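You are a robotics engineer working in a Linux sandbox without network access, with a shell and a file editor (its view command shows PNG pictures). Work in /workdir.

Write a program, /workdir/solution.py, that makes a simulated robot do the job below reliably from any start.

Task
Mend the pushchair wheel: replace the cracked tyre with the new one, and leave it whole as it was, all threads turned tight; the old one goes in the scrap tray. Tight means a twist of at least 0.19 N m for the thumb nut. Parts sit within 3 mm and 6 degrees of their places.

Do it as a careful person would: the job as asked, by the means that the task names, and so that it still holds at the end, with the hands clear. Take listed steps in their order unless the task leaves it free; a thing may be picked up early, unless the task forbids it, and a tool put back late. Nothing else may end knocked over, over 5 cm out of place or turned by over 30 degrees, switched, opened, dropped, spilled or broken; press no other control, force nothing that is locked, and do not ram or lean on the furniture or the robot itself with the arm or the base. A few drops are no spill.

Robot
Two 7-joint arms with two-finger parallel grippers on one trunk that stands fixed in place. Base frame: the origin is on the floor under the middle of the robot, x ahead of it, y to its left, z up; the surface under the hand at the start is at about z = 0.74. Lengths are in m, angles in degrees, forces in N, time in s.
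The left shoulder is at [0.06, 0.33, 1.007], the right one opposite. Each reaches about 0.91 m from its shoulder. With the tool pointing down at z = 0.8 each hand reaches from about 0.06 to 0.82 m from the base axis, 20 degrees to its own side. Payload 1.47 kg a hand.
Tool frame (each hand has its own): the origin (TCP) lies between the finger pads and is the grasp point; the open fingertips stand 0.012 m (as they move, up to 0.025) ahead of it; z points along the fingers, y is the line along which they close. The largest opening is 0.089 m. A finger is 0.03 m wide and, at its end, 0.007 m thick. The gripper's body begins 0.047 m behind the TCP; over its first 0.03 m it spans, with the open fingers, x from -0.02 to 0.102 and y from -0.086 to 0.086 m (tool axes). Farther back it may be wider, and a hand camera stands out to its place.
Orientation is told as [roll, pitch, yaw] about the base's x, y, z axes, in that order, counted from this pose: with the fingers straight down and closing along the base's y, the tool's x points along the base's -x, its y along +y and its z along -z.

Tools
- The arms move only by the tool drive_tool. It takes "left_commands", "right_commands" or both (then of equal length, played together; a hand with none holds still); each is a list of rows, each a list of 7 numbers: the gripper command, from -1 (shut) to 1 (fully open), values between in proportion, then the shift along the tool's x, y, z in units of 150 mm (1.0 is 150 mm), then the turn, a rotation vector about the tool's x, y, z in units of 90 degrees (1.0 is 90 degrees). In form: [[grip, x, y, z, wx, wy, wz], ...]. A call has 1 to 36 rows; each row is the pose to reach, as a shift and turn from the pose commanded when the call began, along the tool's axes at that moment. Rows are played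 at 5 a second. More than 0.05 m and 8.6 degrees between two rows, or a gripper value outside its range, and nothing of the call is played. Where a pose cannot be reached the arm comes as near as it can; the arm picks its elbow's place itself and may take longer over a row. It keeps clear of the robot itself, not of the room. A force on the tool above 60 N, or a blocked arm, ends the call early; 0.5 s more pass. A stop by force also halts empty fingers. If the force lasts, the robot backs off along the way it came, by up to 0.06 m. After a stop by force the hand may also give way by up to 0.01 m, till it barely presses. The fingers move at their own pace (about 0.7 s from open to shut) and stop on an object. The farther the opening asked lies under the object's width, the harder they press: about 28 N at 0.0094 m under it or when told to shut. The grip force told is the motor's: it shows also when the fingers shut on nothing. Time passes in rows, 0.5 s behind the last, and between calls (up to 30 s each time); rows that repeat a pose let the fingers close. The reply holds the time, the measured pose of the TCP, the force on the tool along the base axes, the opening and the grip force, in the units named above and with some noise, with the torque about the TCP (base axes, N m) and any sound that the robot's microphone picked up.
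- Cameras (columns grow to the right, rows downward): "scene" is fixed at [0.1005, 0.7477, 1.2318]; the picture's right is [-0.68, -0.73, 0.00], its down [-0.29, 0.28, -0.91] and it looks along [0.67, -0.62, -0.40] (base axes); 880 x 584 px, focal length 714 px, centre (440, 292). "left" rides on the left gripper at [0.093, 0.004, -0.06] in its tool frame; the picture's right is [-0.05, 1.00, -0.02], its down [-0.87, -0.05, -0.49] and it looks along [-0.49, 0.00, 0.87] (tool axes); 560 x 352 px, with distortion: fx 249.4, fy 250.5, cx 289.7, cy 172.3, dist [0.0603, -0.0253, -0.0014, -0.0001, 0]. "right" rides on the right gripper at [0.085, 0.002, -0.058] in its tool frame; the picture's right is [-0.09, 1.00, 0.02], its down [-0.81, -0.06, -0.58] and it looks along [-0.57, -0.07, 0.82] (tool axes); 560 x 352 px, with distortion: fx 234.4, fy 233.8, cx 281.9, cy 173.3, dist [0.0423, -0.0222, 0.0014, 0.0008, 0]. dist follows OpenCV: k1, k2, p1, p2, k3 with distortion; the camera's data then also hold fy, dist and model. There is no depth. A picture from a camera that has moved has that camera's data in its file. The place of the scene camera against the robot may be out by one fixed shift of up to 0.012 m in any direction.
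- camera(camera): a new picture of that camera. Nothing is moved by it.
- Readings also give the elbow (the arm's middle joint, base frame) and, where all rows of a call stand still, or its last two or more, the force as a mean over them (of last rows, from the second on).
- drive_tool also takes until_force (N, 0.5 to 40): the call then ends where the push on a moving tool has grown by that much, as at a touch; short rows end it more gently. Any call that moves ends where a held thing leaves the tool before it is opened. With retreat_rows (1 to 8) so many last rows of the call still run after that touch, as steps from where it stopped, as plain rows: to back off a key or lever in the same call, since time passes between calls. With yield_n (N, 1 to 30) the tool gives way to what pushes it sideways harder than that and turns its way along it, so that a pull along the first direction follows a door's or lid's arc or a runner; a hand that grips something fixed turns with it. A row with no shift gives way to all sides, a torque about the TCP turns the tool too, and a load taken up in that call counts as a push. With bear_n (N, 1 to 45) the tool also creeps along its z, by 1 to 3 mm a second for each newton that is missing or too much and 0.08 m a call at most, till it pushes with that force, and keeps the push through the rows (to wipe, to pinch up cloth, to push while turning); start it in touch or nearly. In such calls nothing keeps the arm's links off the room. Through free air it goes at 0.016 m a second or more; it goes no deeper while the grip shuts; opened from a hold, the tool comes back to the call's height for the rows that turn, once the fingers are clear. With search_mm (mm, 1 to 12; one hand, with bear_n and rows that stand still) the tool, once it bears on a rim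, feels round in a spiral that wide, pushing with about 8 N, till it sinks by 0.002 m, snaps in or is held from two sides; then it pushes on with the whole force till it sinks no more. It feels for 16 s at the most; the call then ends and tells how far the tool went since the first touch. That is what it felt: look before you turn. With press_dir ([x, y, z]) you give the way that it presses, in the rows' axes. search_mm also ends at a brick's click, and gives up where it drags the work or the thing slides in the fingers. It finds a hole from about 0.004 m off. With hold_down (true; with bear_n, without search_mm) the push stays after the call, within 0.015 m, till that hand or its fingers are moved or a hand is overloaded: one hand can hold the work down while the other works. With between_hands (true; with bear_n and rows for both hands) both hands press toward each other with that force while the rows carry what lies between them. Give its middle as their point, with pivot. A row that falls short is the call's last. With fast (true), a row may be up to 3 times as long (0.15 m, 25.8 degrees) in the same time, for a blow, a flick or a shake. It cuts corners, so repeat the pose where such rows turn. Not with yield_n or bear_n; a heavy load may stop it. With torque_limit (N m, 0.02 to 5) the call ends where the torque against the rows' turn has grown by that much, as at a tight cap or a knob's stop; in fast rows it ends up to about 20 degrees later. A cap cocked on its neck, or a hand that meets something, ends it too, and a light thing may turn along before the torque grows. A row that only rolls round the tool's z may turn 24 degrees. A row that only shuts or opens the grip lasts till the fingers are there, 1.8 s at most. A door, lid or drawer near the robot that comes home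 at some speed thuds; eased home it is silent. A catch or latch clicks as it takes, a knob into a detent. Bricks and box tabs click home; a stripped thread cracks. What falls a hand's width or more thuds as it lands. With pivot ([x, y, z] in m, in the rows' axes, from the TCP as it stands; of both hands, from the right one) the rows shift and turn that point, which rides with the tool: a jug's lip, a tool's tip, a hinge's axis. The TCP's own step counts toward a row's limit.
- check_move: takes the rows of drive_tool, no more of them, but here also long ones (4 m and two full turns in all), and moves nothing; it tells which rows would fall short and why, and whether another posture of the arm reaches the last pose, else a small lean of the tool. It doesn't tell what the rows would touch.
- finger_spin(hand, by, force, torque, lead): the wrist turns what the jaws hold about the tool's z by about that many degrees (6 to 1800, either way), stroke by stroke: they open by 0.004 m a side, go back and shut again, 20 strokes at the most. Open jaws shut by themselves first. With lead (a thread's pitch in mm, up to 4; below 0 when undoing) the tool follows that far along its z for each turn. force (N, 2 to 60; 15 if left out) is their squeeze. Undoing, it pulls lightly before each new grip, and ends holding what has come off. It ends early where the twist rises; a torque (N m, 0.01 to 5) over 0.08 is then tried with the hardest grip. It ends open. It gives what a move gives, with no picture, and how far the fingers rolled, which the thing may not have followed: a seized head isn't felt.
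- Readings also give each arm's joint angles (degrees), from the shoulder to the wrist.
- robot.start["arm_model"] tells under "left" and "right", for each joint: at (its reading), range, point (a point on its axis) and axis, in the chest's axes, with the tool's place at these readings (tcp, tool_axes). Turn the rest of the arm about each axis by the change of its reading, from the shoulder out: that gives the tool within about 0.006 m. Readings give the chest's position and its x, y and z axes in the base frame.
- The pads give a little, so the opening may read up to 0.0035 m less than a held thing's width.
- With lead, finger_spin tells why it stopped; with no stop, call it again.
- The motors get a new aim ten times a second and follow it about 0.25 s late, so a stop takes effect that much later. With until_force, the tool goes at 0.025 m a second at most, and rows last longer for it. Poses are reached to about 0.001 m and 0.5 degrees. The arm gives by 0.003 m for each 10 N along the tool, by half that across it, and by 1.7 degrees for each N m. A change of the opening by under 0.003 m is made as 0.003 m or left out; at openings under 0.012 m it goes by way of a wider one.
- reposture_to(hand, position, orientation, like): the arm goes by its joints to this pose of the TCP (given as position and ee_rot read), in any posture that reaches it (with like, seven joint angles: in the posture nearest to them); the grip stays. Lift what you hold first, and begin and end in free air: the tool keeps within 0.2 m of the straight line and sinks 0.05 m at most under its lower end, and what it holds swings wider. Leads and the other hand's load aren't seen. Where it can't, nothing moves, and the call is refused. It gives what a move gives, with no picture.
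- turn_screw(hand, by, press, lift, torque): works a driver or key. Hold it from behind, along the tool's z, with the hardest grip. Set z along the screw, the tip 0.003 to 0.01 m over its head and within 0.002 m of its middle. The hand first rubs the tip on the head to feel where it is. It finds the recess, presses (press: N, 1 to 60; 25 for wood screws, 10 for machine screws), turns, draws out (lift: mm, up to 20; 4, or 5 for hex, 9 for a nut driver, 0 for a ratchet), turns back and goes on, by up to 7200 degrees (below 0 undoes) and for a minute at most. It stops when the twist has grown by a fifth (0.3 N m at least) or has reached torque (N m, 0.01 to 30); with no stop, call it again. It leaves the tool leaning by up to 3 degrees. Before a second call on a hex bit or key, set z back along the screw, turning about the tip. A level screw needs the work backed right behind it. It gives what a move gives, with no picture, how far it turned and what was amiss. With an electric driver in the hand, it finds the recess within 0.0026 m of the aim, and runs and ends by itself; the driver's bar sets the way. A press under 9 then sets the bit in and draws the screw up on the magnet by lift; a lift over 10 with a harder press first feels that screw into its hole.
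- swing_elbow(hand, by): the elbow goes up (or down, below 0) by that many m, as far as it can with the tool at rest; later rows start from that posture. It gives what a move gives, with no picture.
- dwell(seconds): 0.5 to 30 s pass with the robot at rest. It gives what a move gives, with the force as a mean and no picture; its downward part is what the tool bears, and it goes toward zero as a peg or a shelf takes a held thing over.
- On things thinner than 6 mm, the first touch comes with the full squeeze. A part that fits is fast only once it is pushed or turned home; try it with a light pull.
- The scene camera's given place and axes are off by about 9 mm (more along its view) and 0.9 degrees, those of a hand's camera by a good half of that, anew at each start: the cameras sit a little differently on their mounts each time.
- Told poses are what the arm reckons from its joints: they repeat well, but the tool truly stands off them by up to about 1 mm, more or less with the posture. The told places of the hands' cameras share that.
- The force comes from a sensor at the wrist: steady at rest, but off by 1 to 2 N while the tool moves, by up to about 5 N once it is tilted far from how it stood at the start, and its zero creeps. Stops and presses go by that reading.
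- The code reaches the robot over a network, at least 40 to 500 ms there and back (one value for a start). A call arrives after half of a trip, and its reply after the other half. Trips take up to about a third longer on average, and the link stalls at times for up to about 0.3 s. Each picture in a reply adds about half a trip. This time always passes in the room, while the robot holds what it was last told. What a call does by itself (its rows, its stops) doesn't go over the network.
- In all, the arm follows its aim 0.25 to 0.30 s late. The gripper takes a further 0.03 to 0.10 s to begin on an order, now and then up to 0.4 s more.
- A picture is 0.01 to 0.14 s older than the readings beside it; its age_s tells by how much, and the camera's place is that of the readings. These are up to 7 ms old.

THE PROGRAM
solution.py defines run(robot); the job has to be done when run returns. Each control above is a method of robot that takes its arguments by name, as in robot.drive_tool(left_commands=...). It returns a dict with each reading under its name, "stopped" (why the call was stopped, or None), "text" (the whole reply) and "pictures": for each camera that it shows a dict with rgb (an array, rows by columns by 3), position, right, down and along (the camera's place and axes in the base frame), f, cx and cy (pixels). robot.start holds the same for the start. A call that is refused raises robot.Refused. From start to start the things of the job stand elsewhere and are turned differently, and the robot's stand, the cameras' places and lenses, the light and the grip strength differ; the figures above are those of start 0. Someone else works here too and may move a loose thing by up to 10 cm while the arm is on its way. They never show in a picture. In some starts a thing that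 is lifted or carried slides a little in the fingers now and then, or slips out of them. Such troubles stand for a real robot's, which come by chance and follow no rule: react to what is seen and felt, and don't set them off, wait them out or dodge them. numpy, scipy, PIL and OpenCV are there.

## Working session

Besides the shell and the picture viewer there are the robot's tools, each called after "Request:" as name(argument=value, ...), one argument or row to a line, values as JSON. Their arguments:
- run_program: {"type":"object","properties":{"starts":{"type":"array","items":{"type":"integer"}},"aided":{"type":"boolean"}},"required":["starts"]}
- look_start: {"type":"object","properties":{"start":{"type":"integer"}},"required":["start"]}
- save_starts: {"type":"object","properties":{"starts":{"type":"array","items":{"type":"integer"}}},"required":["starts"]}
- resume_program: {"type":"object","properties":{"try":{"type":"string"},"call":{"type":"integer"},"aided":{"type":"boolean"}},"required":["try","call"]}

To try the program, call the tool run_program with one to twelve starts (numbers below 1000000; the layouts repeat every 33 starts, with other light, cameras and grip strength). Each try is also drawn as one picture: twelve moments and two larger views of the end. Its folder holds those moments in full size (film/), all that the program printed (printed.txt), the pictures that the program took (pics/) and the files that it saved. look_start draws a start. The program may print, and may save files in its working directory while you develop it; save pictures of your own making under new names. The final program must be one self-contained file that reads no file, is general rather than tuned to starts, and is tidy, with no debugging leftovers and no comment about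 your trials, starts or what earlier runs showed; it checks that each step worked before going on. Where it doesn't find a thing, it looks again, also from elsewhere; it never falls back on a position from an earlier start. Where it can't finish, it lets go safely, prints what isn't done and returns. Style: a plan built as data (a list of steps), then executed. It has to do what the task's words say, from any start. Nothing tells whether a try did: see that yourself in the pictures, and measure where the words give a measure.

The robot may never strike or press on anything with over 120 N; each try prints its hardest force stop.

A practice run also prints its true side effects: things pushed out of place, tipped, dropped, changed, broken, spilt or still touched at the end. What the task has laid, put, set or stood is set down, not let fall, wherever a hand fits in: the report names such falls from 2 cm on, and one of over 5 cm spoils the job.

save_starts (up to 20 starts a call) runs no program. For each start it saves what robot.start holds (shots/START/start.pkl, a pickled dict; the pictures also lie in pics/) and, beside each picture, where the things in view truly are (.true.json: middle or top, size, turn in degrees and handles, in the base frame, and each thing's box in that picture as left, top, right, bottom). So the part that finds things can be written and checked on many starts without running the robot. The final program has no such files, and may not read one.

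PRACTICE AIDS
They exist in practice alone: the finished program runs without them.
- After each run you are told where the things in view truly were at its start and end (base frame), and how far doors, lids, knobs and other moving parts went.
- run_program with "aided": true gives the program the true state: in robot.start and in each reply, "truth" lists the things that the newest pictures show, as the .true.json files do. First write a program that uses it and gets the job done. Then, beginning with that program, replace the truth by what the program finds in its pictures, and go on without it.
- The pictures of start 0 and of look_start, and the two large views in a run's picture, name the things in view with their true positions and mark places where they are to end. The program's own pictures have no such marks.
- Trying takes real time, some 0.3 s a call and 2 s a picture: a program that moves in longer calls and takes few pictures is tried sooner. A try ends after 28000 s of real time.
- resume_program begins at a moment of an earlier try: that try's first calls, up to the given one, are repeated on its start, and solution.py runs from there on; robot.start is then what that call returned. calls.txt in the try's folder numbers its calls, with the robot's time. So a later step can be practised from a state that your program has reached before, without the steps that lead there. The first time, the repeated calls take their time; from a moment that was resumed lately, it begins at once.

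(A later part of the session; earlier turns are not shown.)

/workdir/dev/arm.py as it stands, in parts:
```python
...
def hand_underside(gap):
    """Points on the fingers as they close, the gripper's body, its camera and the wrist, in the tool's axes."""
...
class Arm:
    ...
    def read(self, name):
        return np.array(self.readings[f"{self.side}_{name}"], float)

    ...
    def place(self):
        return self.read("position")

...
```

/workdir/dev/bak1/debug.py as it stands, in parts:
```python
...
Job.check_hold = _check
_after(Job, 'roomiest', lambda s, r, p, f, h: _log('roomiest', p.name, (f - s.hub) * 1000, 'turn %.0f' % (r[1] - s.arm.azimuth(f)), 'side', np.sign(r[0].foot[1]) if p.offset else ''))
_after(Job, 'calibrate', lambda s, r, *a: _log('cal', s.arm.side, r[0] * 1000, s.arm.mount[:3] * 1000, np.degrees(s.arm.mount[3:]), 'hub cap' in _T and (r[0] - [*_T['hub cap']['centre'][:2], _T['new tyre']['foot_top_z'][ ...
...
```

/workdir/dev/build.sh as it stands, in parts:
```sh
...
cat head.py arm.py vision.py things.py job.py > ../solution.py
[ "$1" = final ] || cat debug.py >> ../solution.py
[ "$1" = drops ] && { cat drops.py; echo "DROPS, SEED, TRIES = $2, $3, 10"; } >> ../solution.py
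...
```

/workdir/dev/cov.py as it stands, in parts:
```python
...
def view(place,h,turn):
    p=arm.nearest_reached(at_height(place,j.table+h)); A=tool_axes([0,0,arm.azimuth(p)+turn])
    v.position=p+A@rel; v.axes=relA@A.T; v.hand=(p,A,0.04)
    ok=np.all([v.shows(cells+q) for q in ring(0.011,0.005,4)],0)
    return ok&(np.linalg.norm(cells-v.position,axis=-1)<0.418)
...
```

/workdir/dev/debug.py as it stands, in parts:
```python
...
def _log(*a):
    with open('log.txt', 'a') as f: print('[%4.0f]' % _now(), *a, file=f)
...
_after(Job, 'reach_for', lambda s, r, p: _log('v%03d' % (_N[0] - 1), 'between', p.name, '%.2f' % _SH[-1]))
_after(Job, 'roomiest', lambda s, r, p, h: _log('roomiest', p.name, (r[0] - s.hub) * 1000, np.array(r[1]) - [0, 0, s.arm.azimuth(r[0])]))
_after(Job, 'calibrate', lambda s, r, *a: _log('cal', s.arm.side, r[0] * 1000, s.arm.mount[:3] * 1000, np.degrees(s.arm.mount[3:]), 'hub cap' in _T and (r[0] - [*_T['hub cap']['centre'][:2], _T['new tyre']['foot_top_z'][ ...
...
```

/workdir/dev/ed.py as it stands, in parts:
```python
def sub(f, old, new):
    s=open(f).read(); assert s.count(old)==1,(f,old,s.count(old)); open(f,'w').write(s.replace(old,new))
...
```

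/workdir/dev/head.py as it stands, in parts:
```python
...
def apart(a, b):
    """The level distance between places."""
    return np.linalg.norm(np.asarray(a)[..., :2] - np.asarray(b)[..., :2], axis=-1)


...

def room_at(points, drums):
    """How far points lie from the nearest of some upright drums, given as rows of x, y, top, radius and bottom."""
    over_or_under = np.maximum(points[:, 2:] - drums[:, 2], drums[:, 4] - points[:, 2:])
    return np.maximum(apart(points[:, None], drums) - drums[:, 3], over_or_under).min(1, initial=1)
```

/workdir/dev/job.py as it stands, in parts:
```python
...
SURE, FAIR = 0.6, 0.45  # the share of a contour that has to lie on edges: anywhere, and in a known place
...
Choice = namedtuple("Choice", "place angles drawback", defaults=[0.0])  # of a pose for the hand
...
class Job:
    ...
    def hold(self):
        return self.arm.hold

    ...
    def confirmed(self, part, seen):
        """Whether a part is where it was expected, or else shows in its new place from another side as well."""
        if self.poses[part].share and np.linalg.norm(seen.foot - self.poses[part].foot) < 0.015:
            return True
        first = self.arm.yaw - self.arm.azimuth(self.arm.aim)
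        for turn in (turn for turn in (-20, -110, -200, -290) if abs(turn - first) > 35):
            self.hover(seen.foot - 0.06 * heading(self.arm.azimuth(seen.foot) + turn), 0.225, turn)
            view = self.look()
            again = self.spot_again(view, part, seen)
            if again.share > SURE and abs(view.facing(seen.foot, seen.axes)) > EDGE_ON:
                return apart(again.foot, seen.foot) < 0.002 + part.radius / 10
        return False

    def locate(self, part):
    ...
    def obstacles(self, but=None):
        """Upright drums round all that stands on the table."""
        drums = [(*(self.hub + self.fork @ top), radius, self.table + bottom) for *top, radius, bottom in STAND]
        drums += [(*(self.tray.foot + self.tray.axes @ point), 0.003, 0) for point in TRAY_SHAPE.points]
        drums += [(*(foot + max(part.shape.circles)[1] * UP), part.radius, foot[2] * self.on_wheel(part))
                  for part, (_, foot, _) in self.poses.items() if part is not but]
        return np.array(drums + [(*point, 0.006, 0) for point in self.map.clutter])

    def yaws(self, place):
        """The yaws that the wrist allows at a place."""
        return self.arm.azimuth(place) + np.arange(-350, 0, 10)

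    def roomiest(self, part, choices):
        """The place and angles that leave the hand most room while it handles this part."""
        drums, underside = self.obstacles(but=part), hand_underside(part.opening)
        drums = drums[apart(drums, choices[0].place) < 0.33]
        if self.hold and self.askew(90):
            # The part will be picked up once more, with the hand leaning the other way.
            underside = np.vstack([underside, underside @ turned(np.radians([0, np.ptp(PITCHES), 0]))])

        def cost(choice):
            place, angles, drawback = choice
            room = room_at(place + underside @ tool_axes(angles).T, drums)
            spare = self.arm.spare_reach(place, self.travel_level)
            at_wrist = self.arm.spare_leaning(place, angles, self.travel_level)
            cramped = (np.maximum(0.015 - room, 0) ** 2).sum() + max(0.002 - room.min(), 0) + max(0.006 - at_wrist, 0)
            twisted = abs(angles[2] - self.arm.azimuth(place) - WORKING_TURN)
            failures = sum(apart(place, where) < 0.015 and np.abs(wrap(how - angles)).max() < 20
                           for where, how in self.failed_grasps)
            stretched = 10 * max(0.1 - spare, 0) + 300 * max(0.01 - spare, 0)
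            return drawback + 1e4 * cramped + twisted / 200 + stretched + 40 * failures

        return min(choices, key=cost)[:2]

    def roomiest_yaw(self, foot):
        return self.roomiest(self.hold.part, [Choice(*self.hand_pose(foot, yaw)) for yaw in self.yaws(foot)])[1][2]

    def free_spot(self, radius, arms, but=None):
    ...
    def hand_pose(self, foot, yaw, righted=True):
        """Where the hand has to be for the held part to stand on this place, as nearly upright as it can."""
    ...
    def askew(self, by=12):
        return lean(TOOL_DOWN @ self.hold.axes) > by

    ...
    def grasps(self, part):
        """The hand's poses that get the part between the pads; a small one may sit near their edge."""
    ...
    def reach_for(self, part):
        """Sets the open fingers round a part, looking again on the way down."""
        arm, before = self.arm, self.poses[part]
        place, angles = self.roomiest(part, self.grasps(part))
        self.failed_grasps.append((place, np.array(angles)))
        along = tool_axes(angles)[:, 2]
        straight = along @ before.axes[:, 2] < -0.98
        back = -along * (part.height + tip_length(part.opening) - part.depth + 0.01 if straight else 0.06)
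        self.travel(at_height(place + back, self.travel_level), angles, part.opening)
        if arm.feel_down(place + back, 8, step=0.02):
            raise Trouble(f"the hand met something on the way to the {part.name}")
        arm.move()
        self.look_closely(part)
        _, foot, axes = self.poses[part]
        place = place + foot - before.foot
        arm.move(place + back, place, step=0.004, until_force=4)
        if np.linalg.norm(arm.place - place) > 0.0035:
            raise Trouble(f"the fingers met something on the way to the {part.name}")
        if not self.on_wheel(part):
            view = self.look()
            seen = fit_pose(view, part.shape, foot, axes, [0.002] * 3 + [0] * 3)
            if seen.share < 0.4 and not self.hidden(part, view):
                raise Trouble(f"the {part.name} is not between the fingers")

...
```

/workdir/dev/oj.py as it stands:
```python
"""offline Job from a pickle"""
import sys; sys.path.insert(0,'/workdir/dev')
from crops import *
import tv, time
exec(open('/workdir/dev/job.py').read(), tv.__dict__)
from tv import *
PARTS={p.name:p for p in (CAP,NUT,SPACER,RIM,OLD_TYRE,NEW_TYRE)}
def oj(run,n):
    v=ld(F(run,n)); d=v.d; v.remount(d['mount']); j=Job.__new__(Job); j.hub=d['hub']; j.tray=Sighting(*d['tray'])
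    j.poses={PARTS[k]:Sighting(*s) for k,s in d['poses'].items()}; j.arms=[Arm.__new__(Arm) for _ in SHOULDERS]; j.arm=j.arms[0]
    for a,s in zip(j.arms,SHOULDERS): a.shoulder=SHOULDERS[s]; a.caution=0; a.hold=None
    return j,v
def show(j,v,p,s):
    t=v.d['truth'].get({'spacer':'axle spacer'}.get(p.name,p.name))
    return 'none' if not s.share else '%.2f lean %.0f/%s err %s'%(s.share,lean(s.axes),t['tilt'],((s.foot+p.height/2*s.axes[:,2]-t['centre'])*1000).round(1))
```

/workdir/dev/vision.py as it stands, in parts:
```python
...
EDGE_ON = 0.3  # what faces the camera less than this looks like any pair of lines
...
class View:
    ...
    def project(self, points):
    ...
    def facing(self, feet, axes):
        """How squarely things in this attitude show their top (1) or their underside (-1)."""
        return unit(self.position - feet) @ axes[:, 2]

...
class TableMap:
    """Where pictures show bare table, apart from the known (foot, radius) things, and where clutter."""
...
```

```bash
cd /workdir/dev && cat ed.py && python3 - <<'E'
import re
s=open('job.py').read()
old=s[s.index("    def roomiest(self, part, choices):"):s.index("        if self.hold and self.askew(90):")]
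new='''    def roomiest(self, part, foot, choices):
        """The place and angles that leave the hand most room while it handles this part at this place.

        What stands on the part's own axis is as near on one side as on any other, and so does not count.
        """
        drums, underside = self.obstacles(but=part), hand_underside(part.opening)
        drums = drums[(apart(drums, foot) > 0.003) & (apart(drums, foot) < 0.33)]
'''
s=s.replace(old,new)
s=s.replace('''        return self.roomiest(self.hold.part, [Choice(*self.hand_pose(foot, yaw)) for yaw in self.yaws(foot)])[1][2]
''','''        choices = [Choice(*self.hand_pose(foot, yaw)) for yaw in self.yaws(foot)]
        return self.roomiest(self.hold.part, foot, choices)[1][2]
''')
s=s.replace("self.roomiest(part, self.grasps(part))","self.roomiest(part, before.foot, self.grasps(part))")
open('job.py','w').write(s)
h=open('head.py').read().replace("\n\n\n\ndef room_at","\n\n\ndef room_at")
open('head.py','w').write(h)
d=open('debug.py').read().replace("lambda s, r, p, h: _log('roomiest'","lambda s, r, p, f, h: _log('roomiest'")
open('debug.py','w').write(d)
E
grep -n "roomiest(" *.py | grep -v "^job.py" | head; cat build.sh; tail -c 200 head.py | cat -A | tail -4; head -3 arm.py; ./dd 038 | cut -c1-260 | tail -32
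```

```text
def sub(f, old, new):
    s=open(f).read(); assert s.count(old)==1,(f,old,s.count(old)); open(f,'w').write(s.replace(old,new))
def between(f, a, b, new):
    s=open(f).read(); i=s.index(a); j=s.index(b,i); open(f,'w').write(s[:i]+new+s[j:])
cramp.py:25:    place, angles = job.roomiest(part, [pose(y) for y in job.yaws(free)])
#!/bin/bash
cd /workdir/dev
cat head.py arm.py vision.py things.py job.py > ../solution.py
[ "$1" = final ] || cat debug.py >> ../solution.py
[ "$1" = drops ] && { cat drops.py; echo "DROPS, SEED, TRIES = $2, $3, 10"; } >> ../solution.py
[ "$1" = cramp ] && { cat cramp.py; echo "SEED = $2"; } >> ../solution.py
python3 -c "import ast;ast.parse(open('/workdir/solution.py').read())" && (python3 -m pyflakes ../solution.py 2>/dev/null; wc -l ../solution.py)
awk 'length>120{print FILENAME": "FNR" too long"}' head.py arm.py vision.py things.py job.py
bottom."""$
    over_or_under = np.maximum(points[:, 2:] - drums[:, 2], drums[:, 4] - points[:, 2:])$
    return np.maximum(apart(points[:, None], drums) - drums[:, 3], over_or_under).min(1, initial=1)$

# ---------------------------------------------------------------- arms

-- 33
 thumb nut r240 v85 [ -78 -234 14] tilt 90 6x again
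 hub cap r95 v153 [-89 5 20] tilt 90 1x again
 thumb nut r84 v185 [-85 -2 14] tilt 90 1x left slip; 1x left : place is out of reach; 1x again
-- 37
 hub cap r94 v105 [-92 -1 19] tilt 90 1x again
 thumb nut r92 v138 [-88 -17 13] tilt 90 3x again
-- 41
 thumb nut r259 v88 [-154 214 15] tilt 90 2x again
 hub cap r86 v146 [ 20 -87 21] tilt 90 1x right : place is out of reach; 1x is not between fingers
 thumb nut r87 v223 [-86 3 15] tilt 90 1x again
 spacer r191 v254 [-45 184 11] tilt 90 
-- 47
 thumb nut r327 v90 [-129 -294 14] tilt 90 1x again; 1x has slipped out of fingers
 hub cap r96 v152 [-179 -108 20] tilt 90 1x again
 thumb nut r105 v182 [ 12 103 14] tilt 90 2x again; 1x nohold spacer; 3x spacer gone; 1x nohold spacer; 1x again
-- 55
 thumb nut r185 v95 [-116 -138 14] tilt 90 4x again
 hub cap r99 v147 [-156 31 18] tilt 0 1x again
 thumb nut r88 v173 [21 83 14] tilt 90 1x again; 1x left : place is out of reach; 1x again; 9x Fmet sp; 1x again
```

```bash
cd /workdir/dev && sed -i 's/job.roomiest(part, \[pose(y)/job.roomiest(part, free, [pose(y)/' cramp.py && cat cramp.py && grep -n "fit the spacer" ../runs/038_start55/log.txt | head -3; awk '/== fit the spacer/{f=1} f' ../runs/038_start55/log.txt | grep -v 'swing\|lift the hand\|sort the arms\|False 0.00\|feel False' | sed 's/  */ /g' | cut -c1-170 | head -50
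```

```text
# ---------------------------------------------------------------- practice only: roll small parts against the stand and the tray
def _toss(job, k):
    part = job.tossed = (SPACER, NUT, CAP, NUT, SPACER, NUT)[k]
    rng = np.random.default_rng(int(job.hub[0] * 1e6) + 100 * SEED + _N[0])
    if not job.hold:
        job.work_with(job.main); job.locate(part)
        g = job.grasps
        job.grasps = lambda p: [c for c in g(p) if c.angles[1] == -22]
        try: job.take(part, job.main)
        finally: del job.grasps
    arm = job.arm; best = None
    for n in range(400):
        if k % 3 == 1:
            A = job.tray.axes @ spun(90 * rng.integers(4)); spot = job.tray.foot + A @ [0.104 + part.radius, rng.uniform(-.07, .07), 0]; out = bearing(A[:, 0])
        else:
            s = rng.integers(3); A = job.fork @ spun((90, 180, 270)[s]); spot = job.hub + A @ [0.066 + part.radius + rng.uniform(0, .012), rng.uniform(-.03, .03), 0]; out = bearing(A[:, 0])
        start = spot + 0.05 * heading(out)
        if arm.spare_reach(start + 0.18 * heading(out), job.travel_level) > 0.03 and room_at(np.array([at_height(start + d * heading(out), job.table + 0.005) for d in (0, .04)]), job.obstacles(part)).min() > 0.035: break
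    else: raise Trouble('no place')
    # lay it on its side, then take it by its faces and put it against the obstacle
    free = job.free_spot(0.072, [arm], but=part)
    def pose(yaw):
        A = tool_axes([0, 48, yaw]); return Choice(free + part.droop(A @ job.hold.axes) * UP - A @ job.hold.foot, [0, 48, yaw])
    place, angles = job.roomiest(part, free, [pose(y) for y in job.yaws(free)])
    job.travel(place + 0.04 * UP, angles); arm.feel_down(place - 0.01 * UP); job.release(); job.locate(part)
    if not 80 < lean(job.poses[part].axes) < 100: raise Trouble('not lying')
    job.grasps = lambda p: [c for c in Job.grasps(job, p) if abs(tool_axes(c.angles)[:, 1] @ job.poses[p].axes[:, 2]) > 0.7 and c.angles[1] == 40]
    try: job.pick(part)
    finally: del job.grasps
    ys = job.yaws(spot); yaw = ys.mean() + wrap(out - ys.mean()); A = tool_axes([0, 40, yaw])
    place = at_height(spot, job.table + part.radius + 0.003) - A @ (job.hold.foot + part.height / 2 * job.hold.axes[:, 2])
    job.travel(place - 0.07 * A[:, 2], [0, 40, yaw]); arm.move(place, step=0.004, until_force=3)
    _log('DROP', part.name, (job.held_pose()[0] - job.hub) * 1000)
    job.release()
def _fetch(job):
    part = job.tossed
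    if not job.hold: job.work_with(job.main); job.locate(part)
    job.take(part, job.main); job.park()
    if not job.on_table(part): raise Trouble('again')
def _try_toss(job, k):
    try: _toss(job, k)
    except Trouble as e: _log('no toss', e); job.lift_clear(); job.sort_arms()
PLAN[12:] = [s for k in range(5) for s in (("toss", _try_toss, k), ("fetch", _fetch))]
_att2 = attempt
def attempt(*a):
    import io, contextlib
    with contextlib.redirect_stdout(io.StringIO()): return _att2(*a)
```

```bash
cd /workdir/dev && n=$(grep -n "way to the spacer" ../runs/038_start55/log.txt | head -1 | cut -d: -f1); tail -n +$((n-22)) ../runs/038_start55/log.txt | grep -v 'swing\|lift the hand\|sort the arms\|False 0.00\|feel False' | sed 's/  */ /g' | cut -c1-150 | head -60; ls ../runs/038_start55 | tail -12
```

```text
[1972] v220 spot_standing spacer True 0.70 [-46.4 187.2 -0. ] lean 0.0 err [-1.5 1.9 -5.2] tilt 90 yaw 122.0 
[1975] v221 spot_again spacer True 0.46 [-45.1 188.3 0. ] lean 0.3 err [-0.2 3. -5.1] tilt 90 yaw 122.0 
[1979] v222 spot_again spacer True 0.50 [-45.7 187.1 -0. ] lean 0.2 err [-0.8 1.7 -5.2] tilt 90 yaw 122.0 
[1983] v223 spot_again spacer True 0.49 [-45.1 184. -0.1] lean 0.1 err [-0.3 -1.3 -5.2] tilt 90 yaw 122.0 
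[1987] v224 spot_again spacer True 0.50 [-46.5 188.2 -0. ] lean 0.3 err [-1.6 2.9 -5.2] tilt 90 yaw 122.0 
[1987] v224 spot_lying spacer True 0.62 [166.1 234.1 11. ] lean 90.0 err [215.9 49.2 0.8] tilt 90 yaw 122.0 (2s)
[1998] v225 spot_again spacer True 0.69 [163.6 234.7 10.9] lean 90.5 err [213.5 49.8 0.7] tilt 90 yaw 122.0 
[1998] roomiest spacer [170.8 237.6 31.3] [ 0. 40. -263.1]
[2013] drive_tool [] ['left hand out of reach, approached as far as the arm can: row 21 (row 21: the arm is stretched; short by 0.013 m and 0.0 degree
[2013] no toss the left arm did not arrive: the place is out of reach
[2019] reposture_to [] [] p [-290.4 257.5 499.5] yaw -265 F [ 0.6 -0.2 -0.4] gap 39.7
[2020] == fetch
[2024] v226 spot_lying spacer True 0.61 [161.4 268.6 11. ] lean 90.0 err [201.6 81.3 0.8] tilt 90 yaw 122.0 
[2028] v227 spot_again spacer True 0.60 [162.6 270. 11. ] lean 90.1 err [202.9 82.8 0.9] tilt 90 yaw 122.0 
[2028] roomiest spacer [141.7 260.5 31.4] [ 0. -22. -337.8]
[2053] TROUBLE the fingers met something on the way to the spacer ['_fetch', 'take', 'pick_with', 'pick', 'reach_for']
[2058] == fetch
[2073] v229 spot_lying spacer True 0.68 [164.6 266.5 11. ] lean 90.0 err [204.9 79.3 0.9] tilt 90 yaw 122.0 
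[2073] roomiest spacer [145.7 259. 31.2] [ 0. 20. -158.5]
[2090] TROUBLE the fingers met something on the way to the spacer ['_fetch', 'take', 'pick_with', 'pick', 'reach_for']
[2095] == fetch
[2102] v231 spot_lying spacer True 0.61 [159.5 264.2 11. ] lean 90.0 err [209. 80.7 0.9] tilt 90 yaw 122.0 
[2102] roomiest spacer [148.3 259.7 31.3] [ 0. 40. -158.]
[2122] TROUBLE the fingers met something on the way to the spacer ['_fetch', 'take', 'pick_with', 'pick', 'reach_for']
[2127] == fetch
[2134] v233 spot_lying spacer True 0.67 [176.6 270.6 11. ] lean 90.0 err [217. 83. 0.8] tilt 90 yaw 122.0 
[2138] v234 spot_again spacer True 0.58 [177.1 272.5 11. ] lean 89.8 err [217.5 84.9 0.8] tilt 90 yaw 122.0 
[2146] v236 spot_again spacer True 0.48 [175.9 272.5 11. ] lean 90.1 err [216.4 84.9 0.8] tilt 90 yaw 122.0 
[2160] v238 spot_standing spacer True 0.62 [178.2 203.5 -0. ] lean 0.0 err [223.1 18.2 -5.2] tilt 90 yaw 122.0 
[2164] v239 spot_again spacer True 0.53 [180.5 200.7 0.1] lean 0.3 err [225.4 15.3 -5.1] tilt 90 yaw 122.0 
[2172] v241 spot_again spacer True 0.50 [177.1 204.9 0. ] lean 0.1 err [222. 19.6 -5.1] tilt 90 yaw 122.0 
[2172] v241 spot_lying spacer True 0.65 [176.4 272.3 11. ] lean 90.0 err [216.4 85.8 0.8] tilt 90 yaw 122.0 
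[2182] v242 spot_again spacer True 0.65 [176. 272. 11.] lean 90.3 err [216. 85.6 0.8] tilt 90 yaw 122.0 
[2182] roomiest spacer [155.7 267.5 31.4] [ 0. -22. -347.7]
[2208] TROUBLE the fingers met something on the way to the spacer ['_fetch', 'take', 'pick_with', 'pick', 'reach_for']
[2213] == fetch
[2226] v244 spot_lying spacer True 0.64 [178.5 269.9 11. ] lean 90.0 err [218.9 82.5 0.8] tilt 90 yaw 122.0 
[2226] roomiest spacer [171.2 266.6 31.3] [ 0. 40. -156.3]
[2242] v245 spot_again spacer True 0.49 [178.4 271.3 11. ] lean 90.6 err [218.6 84. 0.8] tilt 90 yaw 122.0 
[2245] TROUBLE the fingers met something on the way to the spacer ['_fetch', 'take', 'pick_with', 'pick', 'reach_for']
[2250] == fetch
[2258] v246 spot_lying spacer True 0.61 [176.8 268.5 11. ] lean 90.0 err [226.2 85.3 0.8] tilt 90 yaw 122.0 
[2258] roomiest spacer [166. 263.3 31.3] [ 0. 40. -155.]
[2277] TROUBLE the fingers met something on the way to the spacer ['_fetch', 'take', 'pick_with', 'pick', 'reach_for']
[2283] == fetch
[2290] v248 spot_lying spacer True 0.61 [183.9 274.4 11. ] lean 90.0 err [223.8 88.6 0.8] tilt 90 yaw 122.0 
[2290] roomiest spacer [170.7 273.2 31.4] [ 0. -22. -356.]
[2314] TROUBLE the fingers met something on the way to the spacer ['_fetch', 'take', 'pick_with', 'pick', 'reach_for']
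[2319] == fetch
[2333] v250 spot_lying spacer True 0.64 [182.7 273.8 11. ] lean 90.0 err [232.6 89.1 0.9] tilt 90 yaw 122.0 
[2333] roomiest spacer [184.7 274.1 31.3] [ 0. 40. -173.2]
[2349] v251 spot_again spacer True 0.62 [183.6 273.9 11. ] lean 88.7 err [233.4 88.9 1. ] tilt 90 yaw 122.0 
[2353] TROUBLE the fingers met something on the way to the spacer ['_fetch', 'take', 'pick_with', 'pick', 'reach_for']
[2358] == fetch
[2371] v253 spot_propped spacer True 0.85 [173.7 206.8 8.1] lean 53.7 err [222.5 22.2 1. ] tilt 90 yaw 122.0 
[2384] v256 spot_again spacer True 0.74 [172.9 206.3 8.1] lean 55.8 err [221.9 21.7 0.8] tilt 90 yaw 122.0 
[2409] v260 spot_lying spacer True 0.65 [181.4 277.5 11. ] lean 90.0 err [231.1 93.6 0.9] tilt 90 yaw 122.0 
[2409] roomiest spacer [170.6 274.2 31.4] [ 0. -22. -344.3]
[2425] TROUBLE the fingers met something on the way to the spacer ['_fetch', 'take', 'pick_with', 'pick', 'reach_for']
[2430] == fetch
v276_locate.pkl
v277_locate.pkl
v278_locate.pkl
v279_confirmed.pkl
v280_confirmed.pkl
v281_look_closely.pkl
v282_reach_for.pkl
v283_check_hold.pkl
v284_check_hold.pkl
v285_check_hold.pkl
v286_locate.pkl
v287_locate.pkl
```

```bash
cd /workdir/dev && cat crops.py | head -30; python3 - <<'E'
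from oj import *
import glob
ims=[]
for n,p in ((224,(166.1,234.1,11)),(229,(164.6,266.5,11)),(238,(178.2,203.5,0)),(253,(173.7,206.8,8))):
    j,v=oj('038_start55',n); im=v.rgb.astype(np.uint8).copy(); q=v.project(j.hub+np.array(p)/1000)
    cv2.circle(im,tuple(int(x) for x in q),22,(255,0,0),1); ims.append(im)
top=np.vstack([np.hstack(ims[:2]),np.hstack(ims[2:])])
maps=[cv2.resize(cv2.imread(f)[:,:,::-1],(186,186),interpolation=cv2.INTER_AREA) for f in ['/workdir/runs/038_start55/map.png']+sorted(glob.glob('/workdir/runs/040_*/map.png'))[:11]]
m=np.vstack([np.hstack(maps[:6]),np.hstack(maps[6:])]); m=np.pad(m,((0,0),(0,4),(0,0)))
cv2.imwrite('/tmp/fp.png',np.vstack([top,m])[:,:,::-1])
E
```

```text
import sys; sys.path.insert(0,'/workdir/dev'); from tv import *
import re
def crop(f,c,half=0.035,size=166,label=''):
    v=ld(f); v.remount(v.d['mount'])
    if isinstance(c,str): c=np.array(v.d['truth'][c]['centre'])
    elif np.abs(c).max()>3: c=v.d['hub']+np.array(c)/1000
    p=v.project(c); r=max(4,int(half*v.picture['f']/np.linalg.norm(c-v.position)))
    im=cv2.getRectSubPix(v.rgb.astype(np.uint8),(2*r,2*r),tuple(map(float,p))); im=cv2.resize(im,(size,size),interpolation=cv2.INTER_CUBIC)
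    cv2.putText(im,label or re.sub(r'.*start(\d+)/v(\d+).*',r'\1:\2',f),(2,12),0,0.4,(255,255,0)); return im
def F(run,n): return glob.glob('/workdir/runs/%s/v%03d_*'%(run,n))[0]
```

View /tmp/fp.png

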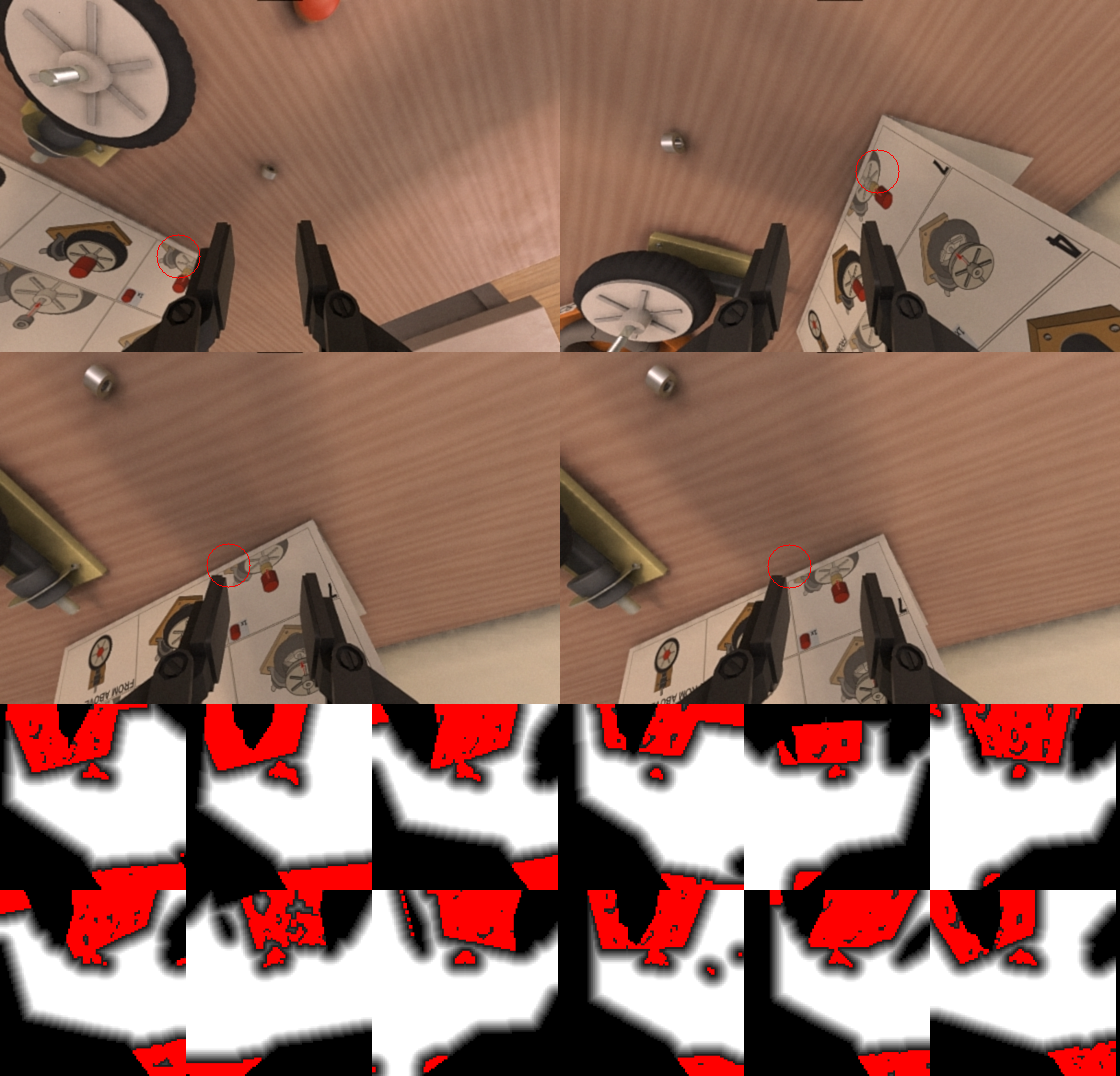

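```bash
cd /workdir/dev && python3 - <<'E'
from ed import *
sub('job.py','''        """Whether a part is where it was expected, or else shows in its new place from another side as well."""
        if self.poses[part].share and np.linalg.norm(seen.foot - self.poses[part].foot) < 0.015:
            return True
''','''        """Whether a part is where it was expected, or else shows in its new place from another side as well.

        Amid clutter, whose print is full of round shapes, a small part has to show more clearly.
        """
        if self.poses[part].share and np.linalg.norm(seen.foot - self.poses[part].foot) < 0.015:
            return True
        least = SURE
        if not part.large and (apart(self.map.clutter, seen.foot) < TableMap.PITCH).any():
            least += 0.13
            if seen.share < least:
                return False
''')
sub('job.py',"if again.share > SURE and abs(view.facing(seen.foot, seen.axes)) > EDGE_ON:","if again.share > least and abs(view.facing(seen.foot, seen.axes)) > EDGE_ON:")
E
./build.sh; python3 - <<'E'
import cv2, numpy as np
m=cv2.imread('/workdir/runs/038_start55/map.png')[::3,::3][::-1,::-1]
red=(m[...,2]==255)&(m[...,0]==0)
ij=np.argwhere(red)*10-500
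for p in ((166.1,234.1),(164.6,266.5),(178.2,203.5),(173.7,206.8),(159.5,264.2)): print(p, np.linalg.norm(ij-p,axis=1).min().round(1))
E
```

```text
1677 ../solution.py
(166.1, 234.1) 5.7
(164.6, 266.5) 5.8
(178.2, 203.5) 3.9
(173.7, 206.8) 4.9
(159.5, 264.2) 4.2
```

Request:
run_program(
  starts=[121,125,134,135,136,137,138,139,140,141,142,143],
)

```text
start 121: the program ran to its end; ended at 1091 s after 328 calls; force stops 0; side effects: none; picture: runs/041_start121/film.png
truly, at the start (base frame, m): new tyre middle [0.524, 0.265, 0.764], turned -76.0 degrees; outer rim middle [0.651, 0.073, 0.825], turned -85.0 degrees; hub cap middle [0.651, 0.073, 0.862], turned -85.0 degrees; cracked tyre middle [0.651, 0.073, 0.808], turned -85.0 degrees; scrap top [0.613, -0.151, 0.753], turned -129.0 degrees; scrap tray middle [0.613, -0.151, 0.763], turned -129.0 degrees
truly, at the end (base frame, m): new tyre middle [0.651, 0.073, 0.808], turned -40.0 degrees; outer rim middle [0.651, 0.073, 0.825], turned -85.0 degrees; hub cap middle [0.651, 0.073, 0.862], turned -92.0 degrees; cracked tyre middle [0.614, -0.15, 0.768], turned -92.0 degrees; scrap top [0.613, -0.151, 0.753], turned -129.0 degrees
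Trying to unscrew the thumb nut: the left arm did not arrive: stopped in row 5 (left hand): the held thing left the tool; the commanded pose is now the measured one
Trying to unscrew the thumb nut: the left arm did not arrive: stopped in row 5 (left hand): the held thing left the tool; the commanded pose is now the measured one
Trying to unscrew the thumb nut: the left arm did not arrive: stopped in row 8 (left hand): the held thing left the tool; the commanded pose is now the measured one
The wheel is mended, and the cracked tyre lies in the scrap tray.

start 125: the program ran to its end; ended at 847 s after 305 calls; force stops 0; side effects: none; picture: runs/041_start125/film.png
truly, at the start (base frame, m): new tyre middle [0.702, -0.42, 0.749], turned -152.0 degrees; outer rim middle [0.675, -0.169, 0.81], turned -88.0 degrees; hub cap middle [0.675, -0.169, 0.847], turned -88.0 degrees; cracked tyre middle [0.675, -0.169, 0.793], turned -88.0 degrees; scrap top [0.598, 0.1, 0.738], turned -89.0 degrees
truly, at the end (base frame, m): new tyre middle [0.674, -0.168, 0.793], turned -132.0 degrees; outer rim middle [0.675, -0.168, 0.81], turned -90.0 degrees; hub cap middle [0.675, -0.169, 0.847], turned -89.0 degrees; cracked tyre middle [0.601, 0.1, 0.753], turned -85.0 degrees; scrap top [0.598, 0.1, 0.738], turned -89.0 degrees
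The wheel is mended, and the cracked tyre lies in the scrap tray.

start 134: the program ran to its end; ended at 936 s after 306 calls; force stops 0; side effects: none; picture: runs/041_start134/film.png
truly, at the start (base frame, m): new tyre middle [0.684, -0.318, 0.747], turned -88.0 degrees; outer rim middle [0.649, -0.092, 0.808], turned -84.0 degrees; hub cap middle [0.649, -0.092, 0.845], turned -84.0 degrees; cracked tyre middle [0.649, -0.092, 0.791], turned -84.0 degrees; scrap top [0.645, 0.092, 0.736], turned -113.0 degrees; scrap tray middle [0.645, 0.092, 0.746], turned -113.0 degrees
truly, at the end (base frame, m): new tyre middle [0.649, -0.092, 0.791], turned -66.0 degrees; outer rim middle [0.649, -0.092, 0.808], turned -85.0 degrees; hub cap middle [0.649, -0.092, 0.845], turned -84.0 degrees; cracked tyre middle [0.648, 0.092, 0.751], turned -110.0 degrees; scrap top [0.645, 0.093, 0.736], turned -113.0 degrees
The wheel is mended, and the cracked tyre lies in the scrap tray.

start 135: the program ran to its end; ended at 929 s after 309 calls; force stops 0; side effects: none; picture: runs/041_start135/film.png
truly, at the start (base frame, m): new tyre middle [0.699, -0.06, 0.752], turned 0.0 degrees; outer rim middle [0.646, 0.207, 0.813], turned -78.0 degrees; hub cap middle [0.646, 0.207, 0.85], turned -78.0 degrees; cracked tyre middle [0.646, 0.207, 0.796], turned -78.0 degrees; scrap top [0.609, 0.429, 0.741], turned -92.0 degrees; scrap tray middle [0.609, 0.429, 0.751], turned -92.0 degrees
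truly, at the end (base frame, m): new tyre middle [0.646, 0.208, 0.796], turned 29.0 degrees; outer rim middle [0.646, 0.207, 0.813], turned -78.0 degrees; hub cap middle [0.646, 0.207, 0.85], turned -78.0 degrees; cracked tyre middle [0.609, 0.43, 0.756], turned -58.0 degrees; scrap top [0.609, 0.429, 0.741], turned -92.0 degrees
The wheel is mended, and the cracked tyre lies in the scrap tray.

start 136: the program ran to its end; ended at 1064 s after 353 calls; force stops 0; side effects: none; picture: runs/041_start136/film.png
truly, at the start (base frame, m): new tyre middle [0.702, 0.347, 0.752], turned 78.0 degrees; outer rim middle [0.64, 0.12, 0.813], turned -93.0 degrees; hub cap middle [0.64, 0.12, 0.85], turned -93.0 degrees; cracked tyre middle [0.64, 0.12, 0.796], turned -93.0 degrees; scrap top [0.75, -0.126, 0.741], turned -127.0 degrees
truly, at the end (base frame, m): new tyre middle [0.64, 0.12, 0.796], turned 56.0 degrees; outer rim middle [0.64, 0.12, 0.813], turned -92.0 degrees; hub cap middle [0.64, 0.12, 0.85], turned -93.0 degrees; cracked tyre middle [0.752, -0.123, 0.756], turned -3.0 degrees; scrap top [0.75, -0.126, 0.741], turned -127.0 degrees
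The wheel is mended, and the cracked tyre lies in the scrap tray.

start 137: the program ran to its end; ended at 952 s after 308 calls; force stops 0; side effects: none; picture: runs/041_start137/film.png
truly, at the start (base frame, m): new tyre middle [0.572, -0.378, 0.763], turned -40.0 degrees; outer rim middle [0.635, -0.107, 0.824], turned -85.0 degrees; hub cap middle [0.635, -0.107, 0.861], turned -85.0 degrees; cracked tyre middle [0.635, -0.107, 0.807], turned -85.0 degrees; scrap top [0.532, 0.101, 0.752], turned -71.0 degrees; scrap tray middle [0.532, 0.101, 0.762], turned -71.0 degrees
truly, at the end (base frame, m): new tyre middle [0.635, -0.107, 0.807], turned 36.0 degrees; outer rim middle [0.635, -0.107, 0.824], turned -85.0 degrees; hub cap middle [0.635, -0.107, 0.861], turned -85.0 degrees; cracked tyre middle [0.534, 0.1, 0.767], turned -64.0 degrees; scrap top [0.532, 0.101, 0.752], turned -71.0 degrees
The wheel is mended, and the cracked tyre lies in the scrap tray.

start 138: the program ran to its end; ended at 931 s after 316 calls; force stops 0; side effects: none; picture: runs/041_start138/film.png
truly, at the start (base frame, m): inner rim middle [0.71, 0.136, 0.785], turned -82.0 degrees; new tyre middle [0.686, 0.392, 0.751], turned 28.0 degrees; outer rim middle [0.71, 0.136, 0.812], turned -82.0 degrees; hub cap middle [0.71, 0.136, 0.849], turned -82.0 degrees; cracked tyre middle [0.71, 0.136, 0.795], turned -82.0 degrees; scrap top [0.655, -0.113, 0.74], turned -111.0 degrees
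truly, at the end (base frame, m): new tyre middle [0.71, 0.136, 0.795], turned -5.0 degrees; outer rim middle [0.71, 0.136, 0.812], turned -82.0 degrees; hub cap middle [0.71, 0.136, 0.849], turned -82.0 degrees; cracked tyre middle [0.656, -0.117, 0.755], turned -124.0 degrees; scrap top [0.655, -0.113, 0.74], turned -111.0 degrees
Trying to put the cracked tyre in the scrap tray: the cracked tyre caught on something
The wheel is mended, and the cracked tyre lies in the scrap tray.

start 139: the program ran to its end; ended at 890 s after 311 calls; force stops 0; side effects: none; picture: runs/041_start139/film.png
truly, at the start (base frame, m): new tyre middle [0.612, 0.177, 0.752], turned 160.0 degrees; outer rim middle [0.61, 0.028, 0.813], turned -92.0 degrees; hub cap middle [0.61, 0.028, 0.85], turned -92.0 degrees; cracked tyre middle [0.61, 0.028, 0.796], turned -92.0 degrees; scrap top [0.529, -0.159, 0.741], turned -80.0 degrees; scrap tray middle [0.529, -0.159, 0.751], turned -80.0 degrees
truly, at the end (base frame, m): new tyre middle [0.61, 0.029, 0.796], turned 146.0 degrees; outer rim middle [0.61, 0.028, 0.813], turned -92.0 degrees; hub cap middle [0.61, 0.028, 0.85], turned -96.0 degrees; cracked tyre middle [0.531, -0.161, 0.756], turned -119.0 degrees; scrap top [0.529, -0.159, 0.741], turned -80.0 degrees
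Trying to fit the hub cap and press it home: the hub cap is no longer where it was
The wheel is mended, and the cracked tyre lies in the scrap tray.

start 140: the program ran to its end; ended at 935 s after 314 calls; force stops 0; side effects: none; picture: runs/041_start140/film.png
truly, at the start (base frame, m): new tyre middle [0.522, -0.279, 0.758], turned 1.0 degrees; outer rim middle [0.652, -0.102, 0.819], turned -91.0 degrees; hub cap middle [0.652, -0.102, 0.856], turned -91.0 degrees; cracked tyre middle [0.652, -0.102, 0.802], turned -91.0 degrees; scrap top [0.588, 0.209, 0.747], turned -107.0 degrees; scrap tray middle [0.588, 0.209, 0.757], turned -107.0 degrees
truly, at the end (base frame, m): new tyre middle [0.652, -0.101, 0.802], turned 67.0 degrees; outer rim middle [0.652, -0.101, 0.819], turned -92.0 degrees; hub cap middle [0.652, -0.102, 0.856], turned -84.0 degrees; cracked tyre middle [0.587, 0.209, 0.762], turned -106.0 degrees; scrap top [0.588, 0.209, 0.747], turned -107.0 degrees
The wheel is mended, and the cracked tyre lies in the scrap tray.

start 141: the program ran to its end; ended at 939 s after 308 calls; force stops 0; side effects: none; picture: runs/041_start141/film.png
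truly, at the start (base frame, m): new tyre middle [0.597, 0.355, 0.752], turned -148.0 degrees; outer rim middle [0.622, 0.227, 0.813], turned -85.0 degrees; hub cap middle [0.622, 0.227, 0.85], turned -85.0 degrees; cracked tyre middle [0.622, 0.227, 0.796], turned -85.0 degrees; scrap top [0.688, -0.066, 0.741], turned -98.0 degrees
truly, at the end (base frame, m): new tyre middle [0.622, 0.228, 0.796], turned -131.0 degrees; outer rim middle [0.622, 0.227, 0.813], turned -85.0 degrees; hub cap middle [0.622, 0.227, 0.85], turned -86.0 degrees; cracked tyre middle [0.69, -0.068, 0.756], turned -147.0 degrees; scrap top [0.688, -0.066, 0.741], turned -98.0 degrees
The wheel is mended, and the cracked tyre lies in the scrap tray.

start 142: the program ran to its end; ended at 324 s after 170 calls; force stops 0; side effects: none; picture: runs/041_start142/film.png
truly, at the start (base frame, m): new tyre middle [0.611, 0.549, 0.745], turned 24.0 degrees; outer rim middle [0.636, 0.375, 0.806], turned -75.0 degrees; hub cap middle [0.636, 0.375, 0.843], turned -75.0 degrees; cracked tyre middle [0.636, 0.375, 0.789], turned -75.0 degrees; scrap top [0.707, 0.134, 0.734], turned -112.0 degrees
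truly, at the end (base frame, m): new tyre middle [0.611, 0.549, 0.745], turned 24.0 degrees; outer rim middle [0.636, 0.375, 0.806], turned -75.0 degrees; hub cap middle [0.636, 0.375, 0.843], turned -75.0 degrees; cracked tyre middle [0.636, 0.375, 0.789], turned -75.0 degrees; scrap top [0.707, 0.134, 0.734], turned -112.0 degrees
Trying to find the wheel: the right arm did not arrive: stopped in row 9 (right hand): the arm was blocked (forearm on something outside); the commanded pose is now the measured one
Trying to measure where the axle is: the hand camera's pictures do not agree
Trying to measure where the axle is: the hand camera's pictures do not agree
Trying to measure where the axle is: the hand camera's pictures do not agree
Trying to measure where the axle is: the hand camera's pictures do not agree
Trying to measure where the axle is: the hand camera's pictures do not agree
Trying to measure where the axle is: the hand camera's pictures do not agree
Trying to measure where the axle is: the hand camera's pictures do not agree
Trying to measure where the axle is: the hand camera's pictures do not agree
Trying to measure where the axle is: the hand camera's pictures do not agree
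Trying to measure where the axle is: the hand camera's pictures do not agree
Not done: measure where the axle is; measure where the scrap tray is; pull the hub cap off; unscrew the thumb nut; take the spacer off; take the outer rim off; put the cracked tyre in the scrap tray; fit the new tyre; fit the outer rim, turned as it was; fit the spacer; fit the thumb nut and turn it tight; fit the hub cap and press it home; see that the cracked tyre is still in the tray; take the hands clear

start 143: the program ran to its end; ended at 940 s after 313 calls; force stops 0; side effects: none; picture: runs/041_start143/film.png
truly, at the start (base frame, m): new tyre middle [0.658, -0.127, 0.756], turned 109.0 degrees; outer rim middle [0.643, 0.124, 0.817], turned -85.0 degrees; hub cap middle [0.643, 0.124, 0.854], turned -85.0 degrees; cracked tyre middle [0.643, 0.124, 0.8], turned -85.0 degrees; scrap top [0.637, 0.331, 0.745], turned -57.0 degrees
truly, at the end (base frame, m): new tyre middle [0.643, 0.124, 0.8], turned 157.0 degrees; outer rim middle [0.643, 0.124, 0.817], turned -86.0 degrees; hub cap middle [0.643, 0.124, 0.854], turned -95.0 degrees; cracked tyre middle [0.639, 0.331, 0.76], turned -105.0 degrees; scrap top [0.637, 0.331, 0.745], turned -57.0 degrees
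The wheel is mended, and the cracked tyre lies in the scrap tray.
```

```bash
cd /workdir/dev; head -24 ../runs/041_start142/log.txt | cut -c1-330; head -12 ../runs/041_start142/calls.txt; ls ../runs/041_start142/film ../runs/041_start142/pics | head -24
```

```text
[   0] == find the wheel
[   4] drive_tool [] ['the right forearm leant on something, up to 32 N', 'stopped in row 9 (right hand): the arm was blocked (forearm on something outside); the commanded pose is now the measured one'] p [-281.4 -578.8  447. ] yaw 0 F [ 0.1 -0.2  0.1] gap 88.8
[   4] TROUBLE the right arm did not arrive: stopped in row 9 (right hand): the arm was blocked (forearm on something outside); the commanded pose is now the measured one ['find_wheel', 'begin_with', 'stand_aside', 'hover', 'travel']
[   4] == lift the hand clear
[   4] == sort the arms out
[   6] == find the wheel
[   9] == look over the table
[  11] swing
[  23] v000 tray True 0.83 [  76.5 -242.     0. ] False
[  26] swing
[  30] == feel the table's height
[  32] swing
[  41] feel True rel [ 0.8 -0.2 20.3] h 15.1 F [-0.1  0.2  0.4] gap 0.0
[  45] feel True rel [ 0.3  0.4 20.3] h 15.1 F [0.  0.2 0.1] gap 0.0
[  46] == measure where the axle is
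[  60] ELBOW left [ 23.   44.7 122.2] [-47.   37.8  58.6  86.5 -32.8  74.  -80.1] [65.1 37.5 94.5]
[  72] TROUBLE the hand camera's pictures do not agree ['measure_axle', 'calibrate']
[  72] == lift the hand clear
[  74] == sort the arms out
[  76] == measure where the axle is
[  99] TROUBLE the hand camera's pictures do not agree ['measure_axle', 'calibrate']
[  99] == lift the hand clear
[ 101] == sort the arms out
[ 103] == measure where the axle is
1 4.3 s drive_tool
2 6.4 s drive_tool
3 9.1 s drive_tool
4 11.1 s swing_elbow
5 16.0 s drive_tool
6 20.9 s drive_tool
7 22.9 s drive_tool
8 23.1 s camera
9 26.2 s swing_elbow
10 29.8 s drive_tool
11 30.0 s camera
12 31.6 s swing_elbow
../runs/041_start142/film:
00_0s.png
01_23s.png
02_41s.png
03_62s.png
04_83s.png
05_104s.png
06_133s.png
07_165s.png
08_196s.png
09_234s.png
10_279s.png
11_324s.png

../runs/041_start142/pics:
000_left.json
000_left.png
000_right.json
000_right.png
000_scene.json
000_scene.png
011_left.json
011_left.png
015_left.json
```

View /workdir/runs/041_start142/film.png

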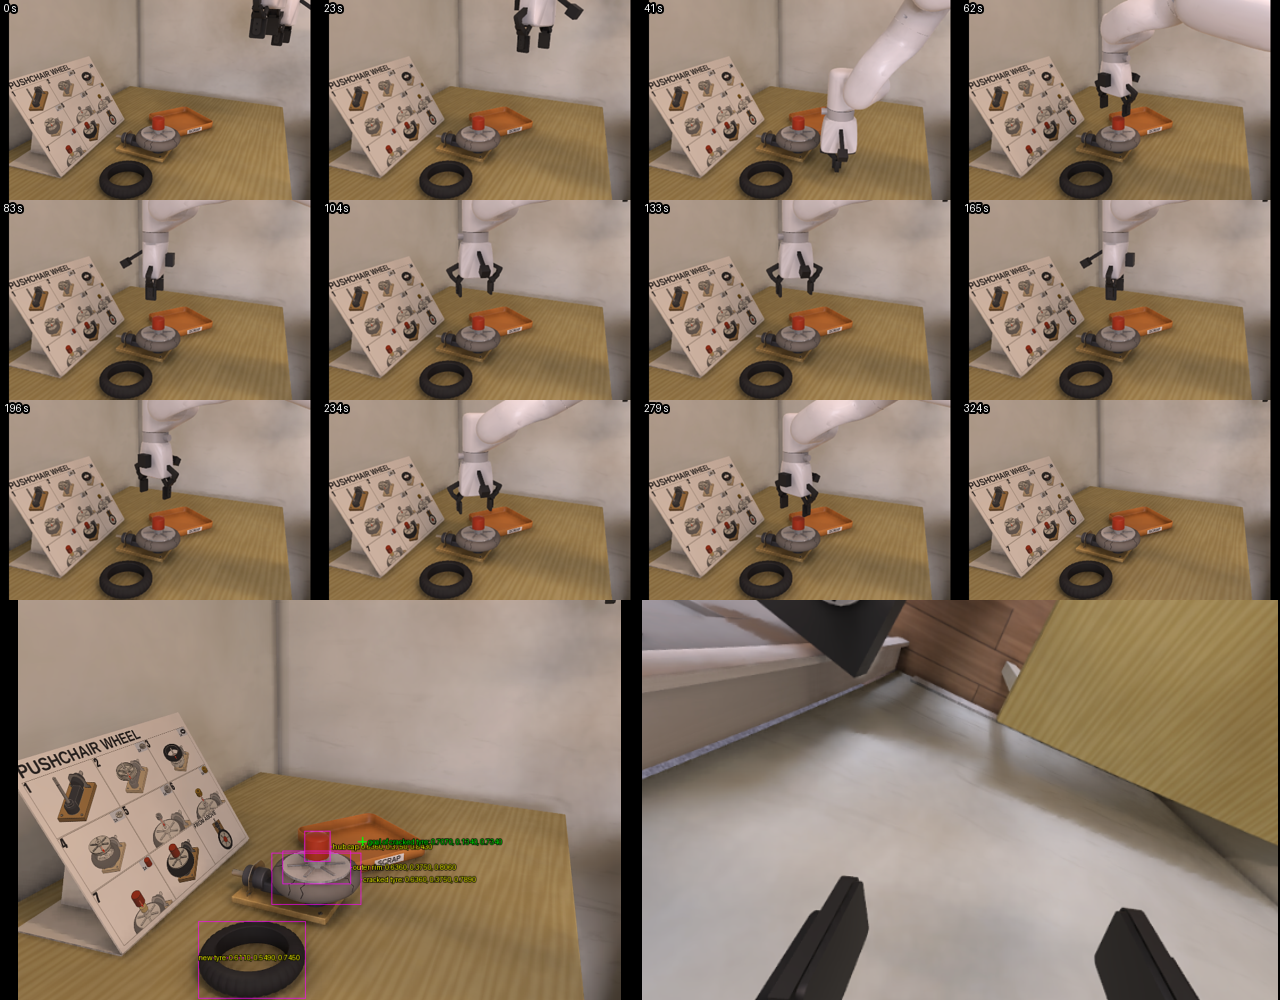

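```bash
cd /workdir/dev && grep -l "leant on\|was blocked" ../runs/0[2-4]*/log.txt ../runs/0[2-4]*/printed.txt | sed 's/.*runs.//' | tr '\n' ' '; echo; ls ../shots | tr '\n' ' '; ls *.py | tr '\n' ' '
```

```text
035_start39/log.txt 041_start142/log.txt 041_start142/printed.txt 
0 1 10 11 12 13 14 15 16 17 18 19 2 20 21 22 23 24 25 26 27 28 29 3 30 31 32 4 5 6 7 8 9 arm.py arm_old.py cands.py collect.py cov.py cramp.py crops.py debug.py dr.py drops.py e1.py e2.py e3.py e4.py e5.py e6.py e7.py e8.py ed.py feat.py feat2.py head.py job.py land.py mont.py oj.py pm.py rep.py sb.py st.py t1.py t10.py t11.py t12.py t2.py t3.py t4.py t5.py t6.py t7.py t8.py t9.py things.py tv.py vision.py vision_old.py xlib.py xty.py 
```

Request:
save_starts(
  starts=[142,109,10,43,76,175],
)

```text
shots/142: start.pkl, pics/000_scene.true.json, pics/000_right.true.json, pics/000_left.true.json
shots/109: start.pkl, pics/000_scene.true.json, pics/000_right.true.json, pics/000_left.true.json
shots/10: start.pkl, pics/000_scene.true.json, pics/000_right.true.json, pics/000_left.true.json
shots/43: start.pkl, pics/000_scene.true.json, pics/000_right.true.json, pics/000_left.true.json
shots/76: start.pkl, pics/000_scene.true.json, pics/000_right.true.json, pics/000_left.true.json
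shots/175: start.pkl, pics/000_scene.true.json, pics/000_right.true.json, pics/000_left.true.json
```

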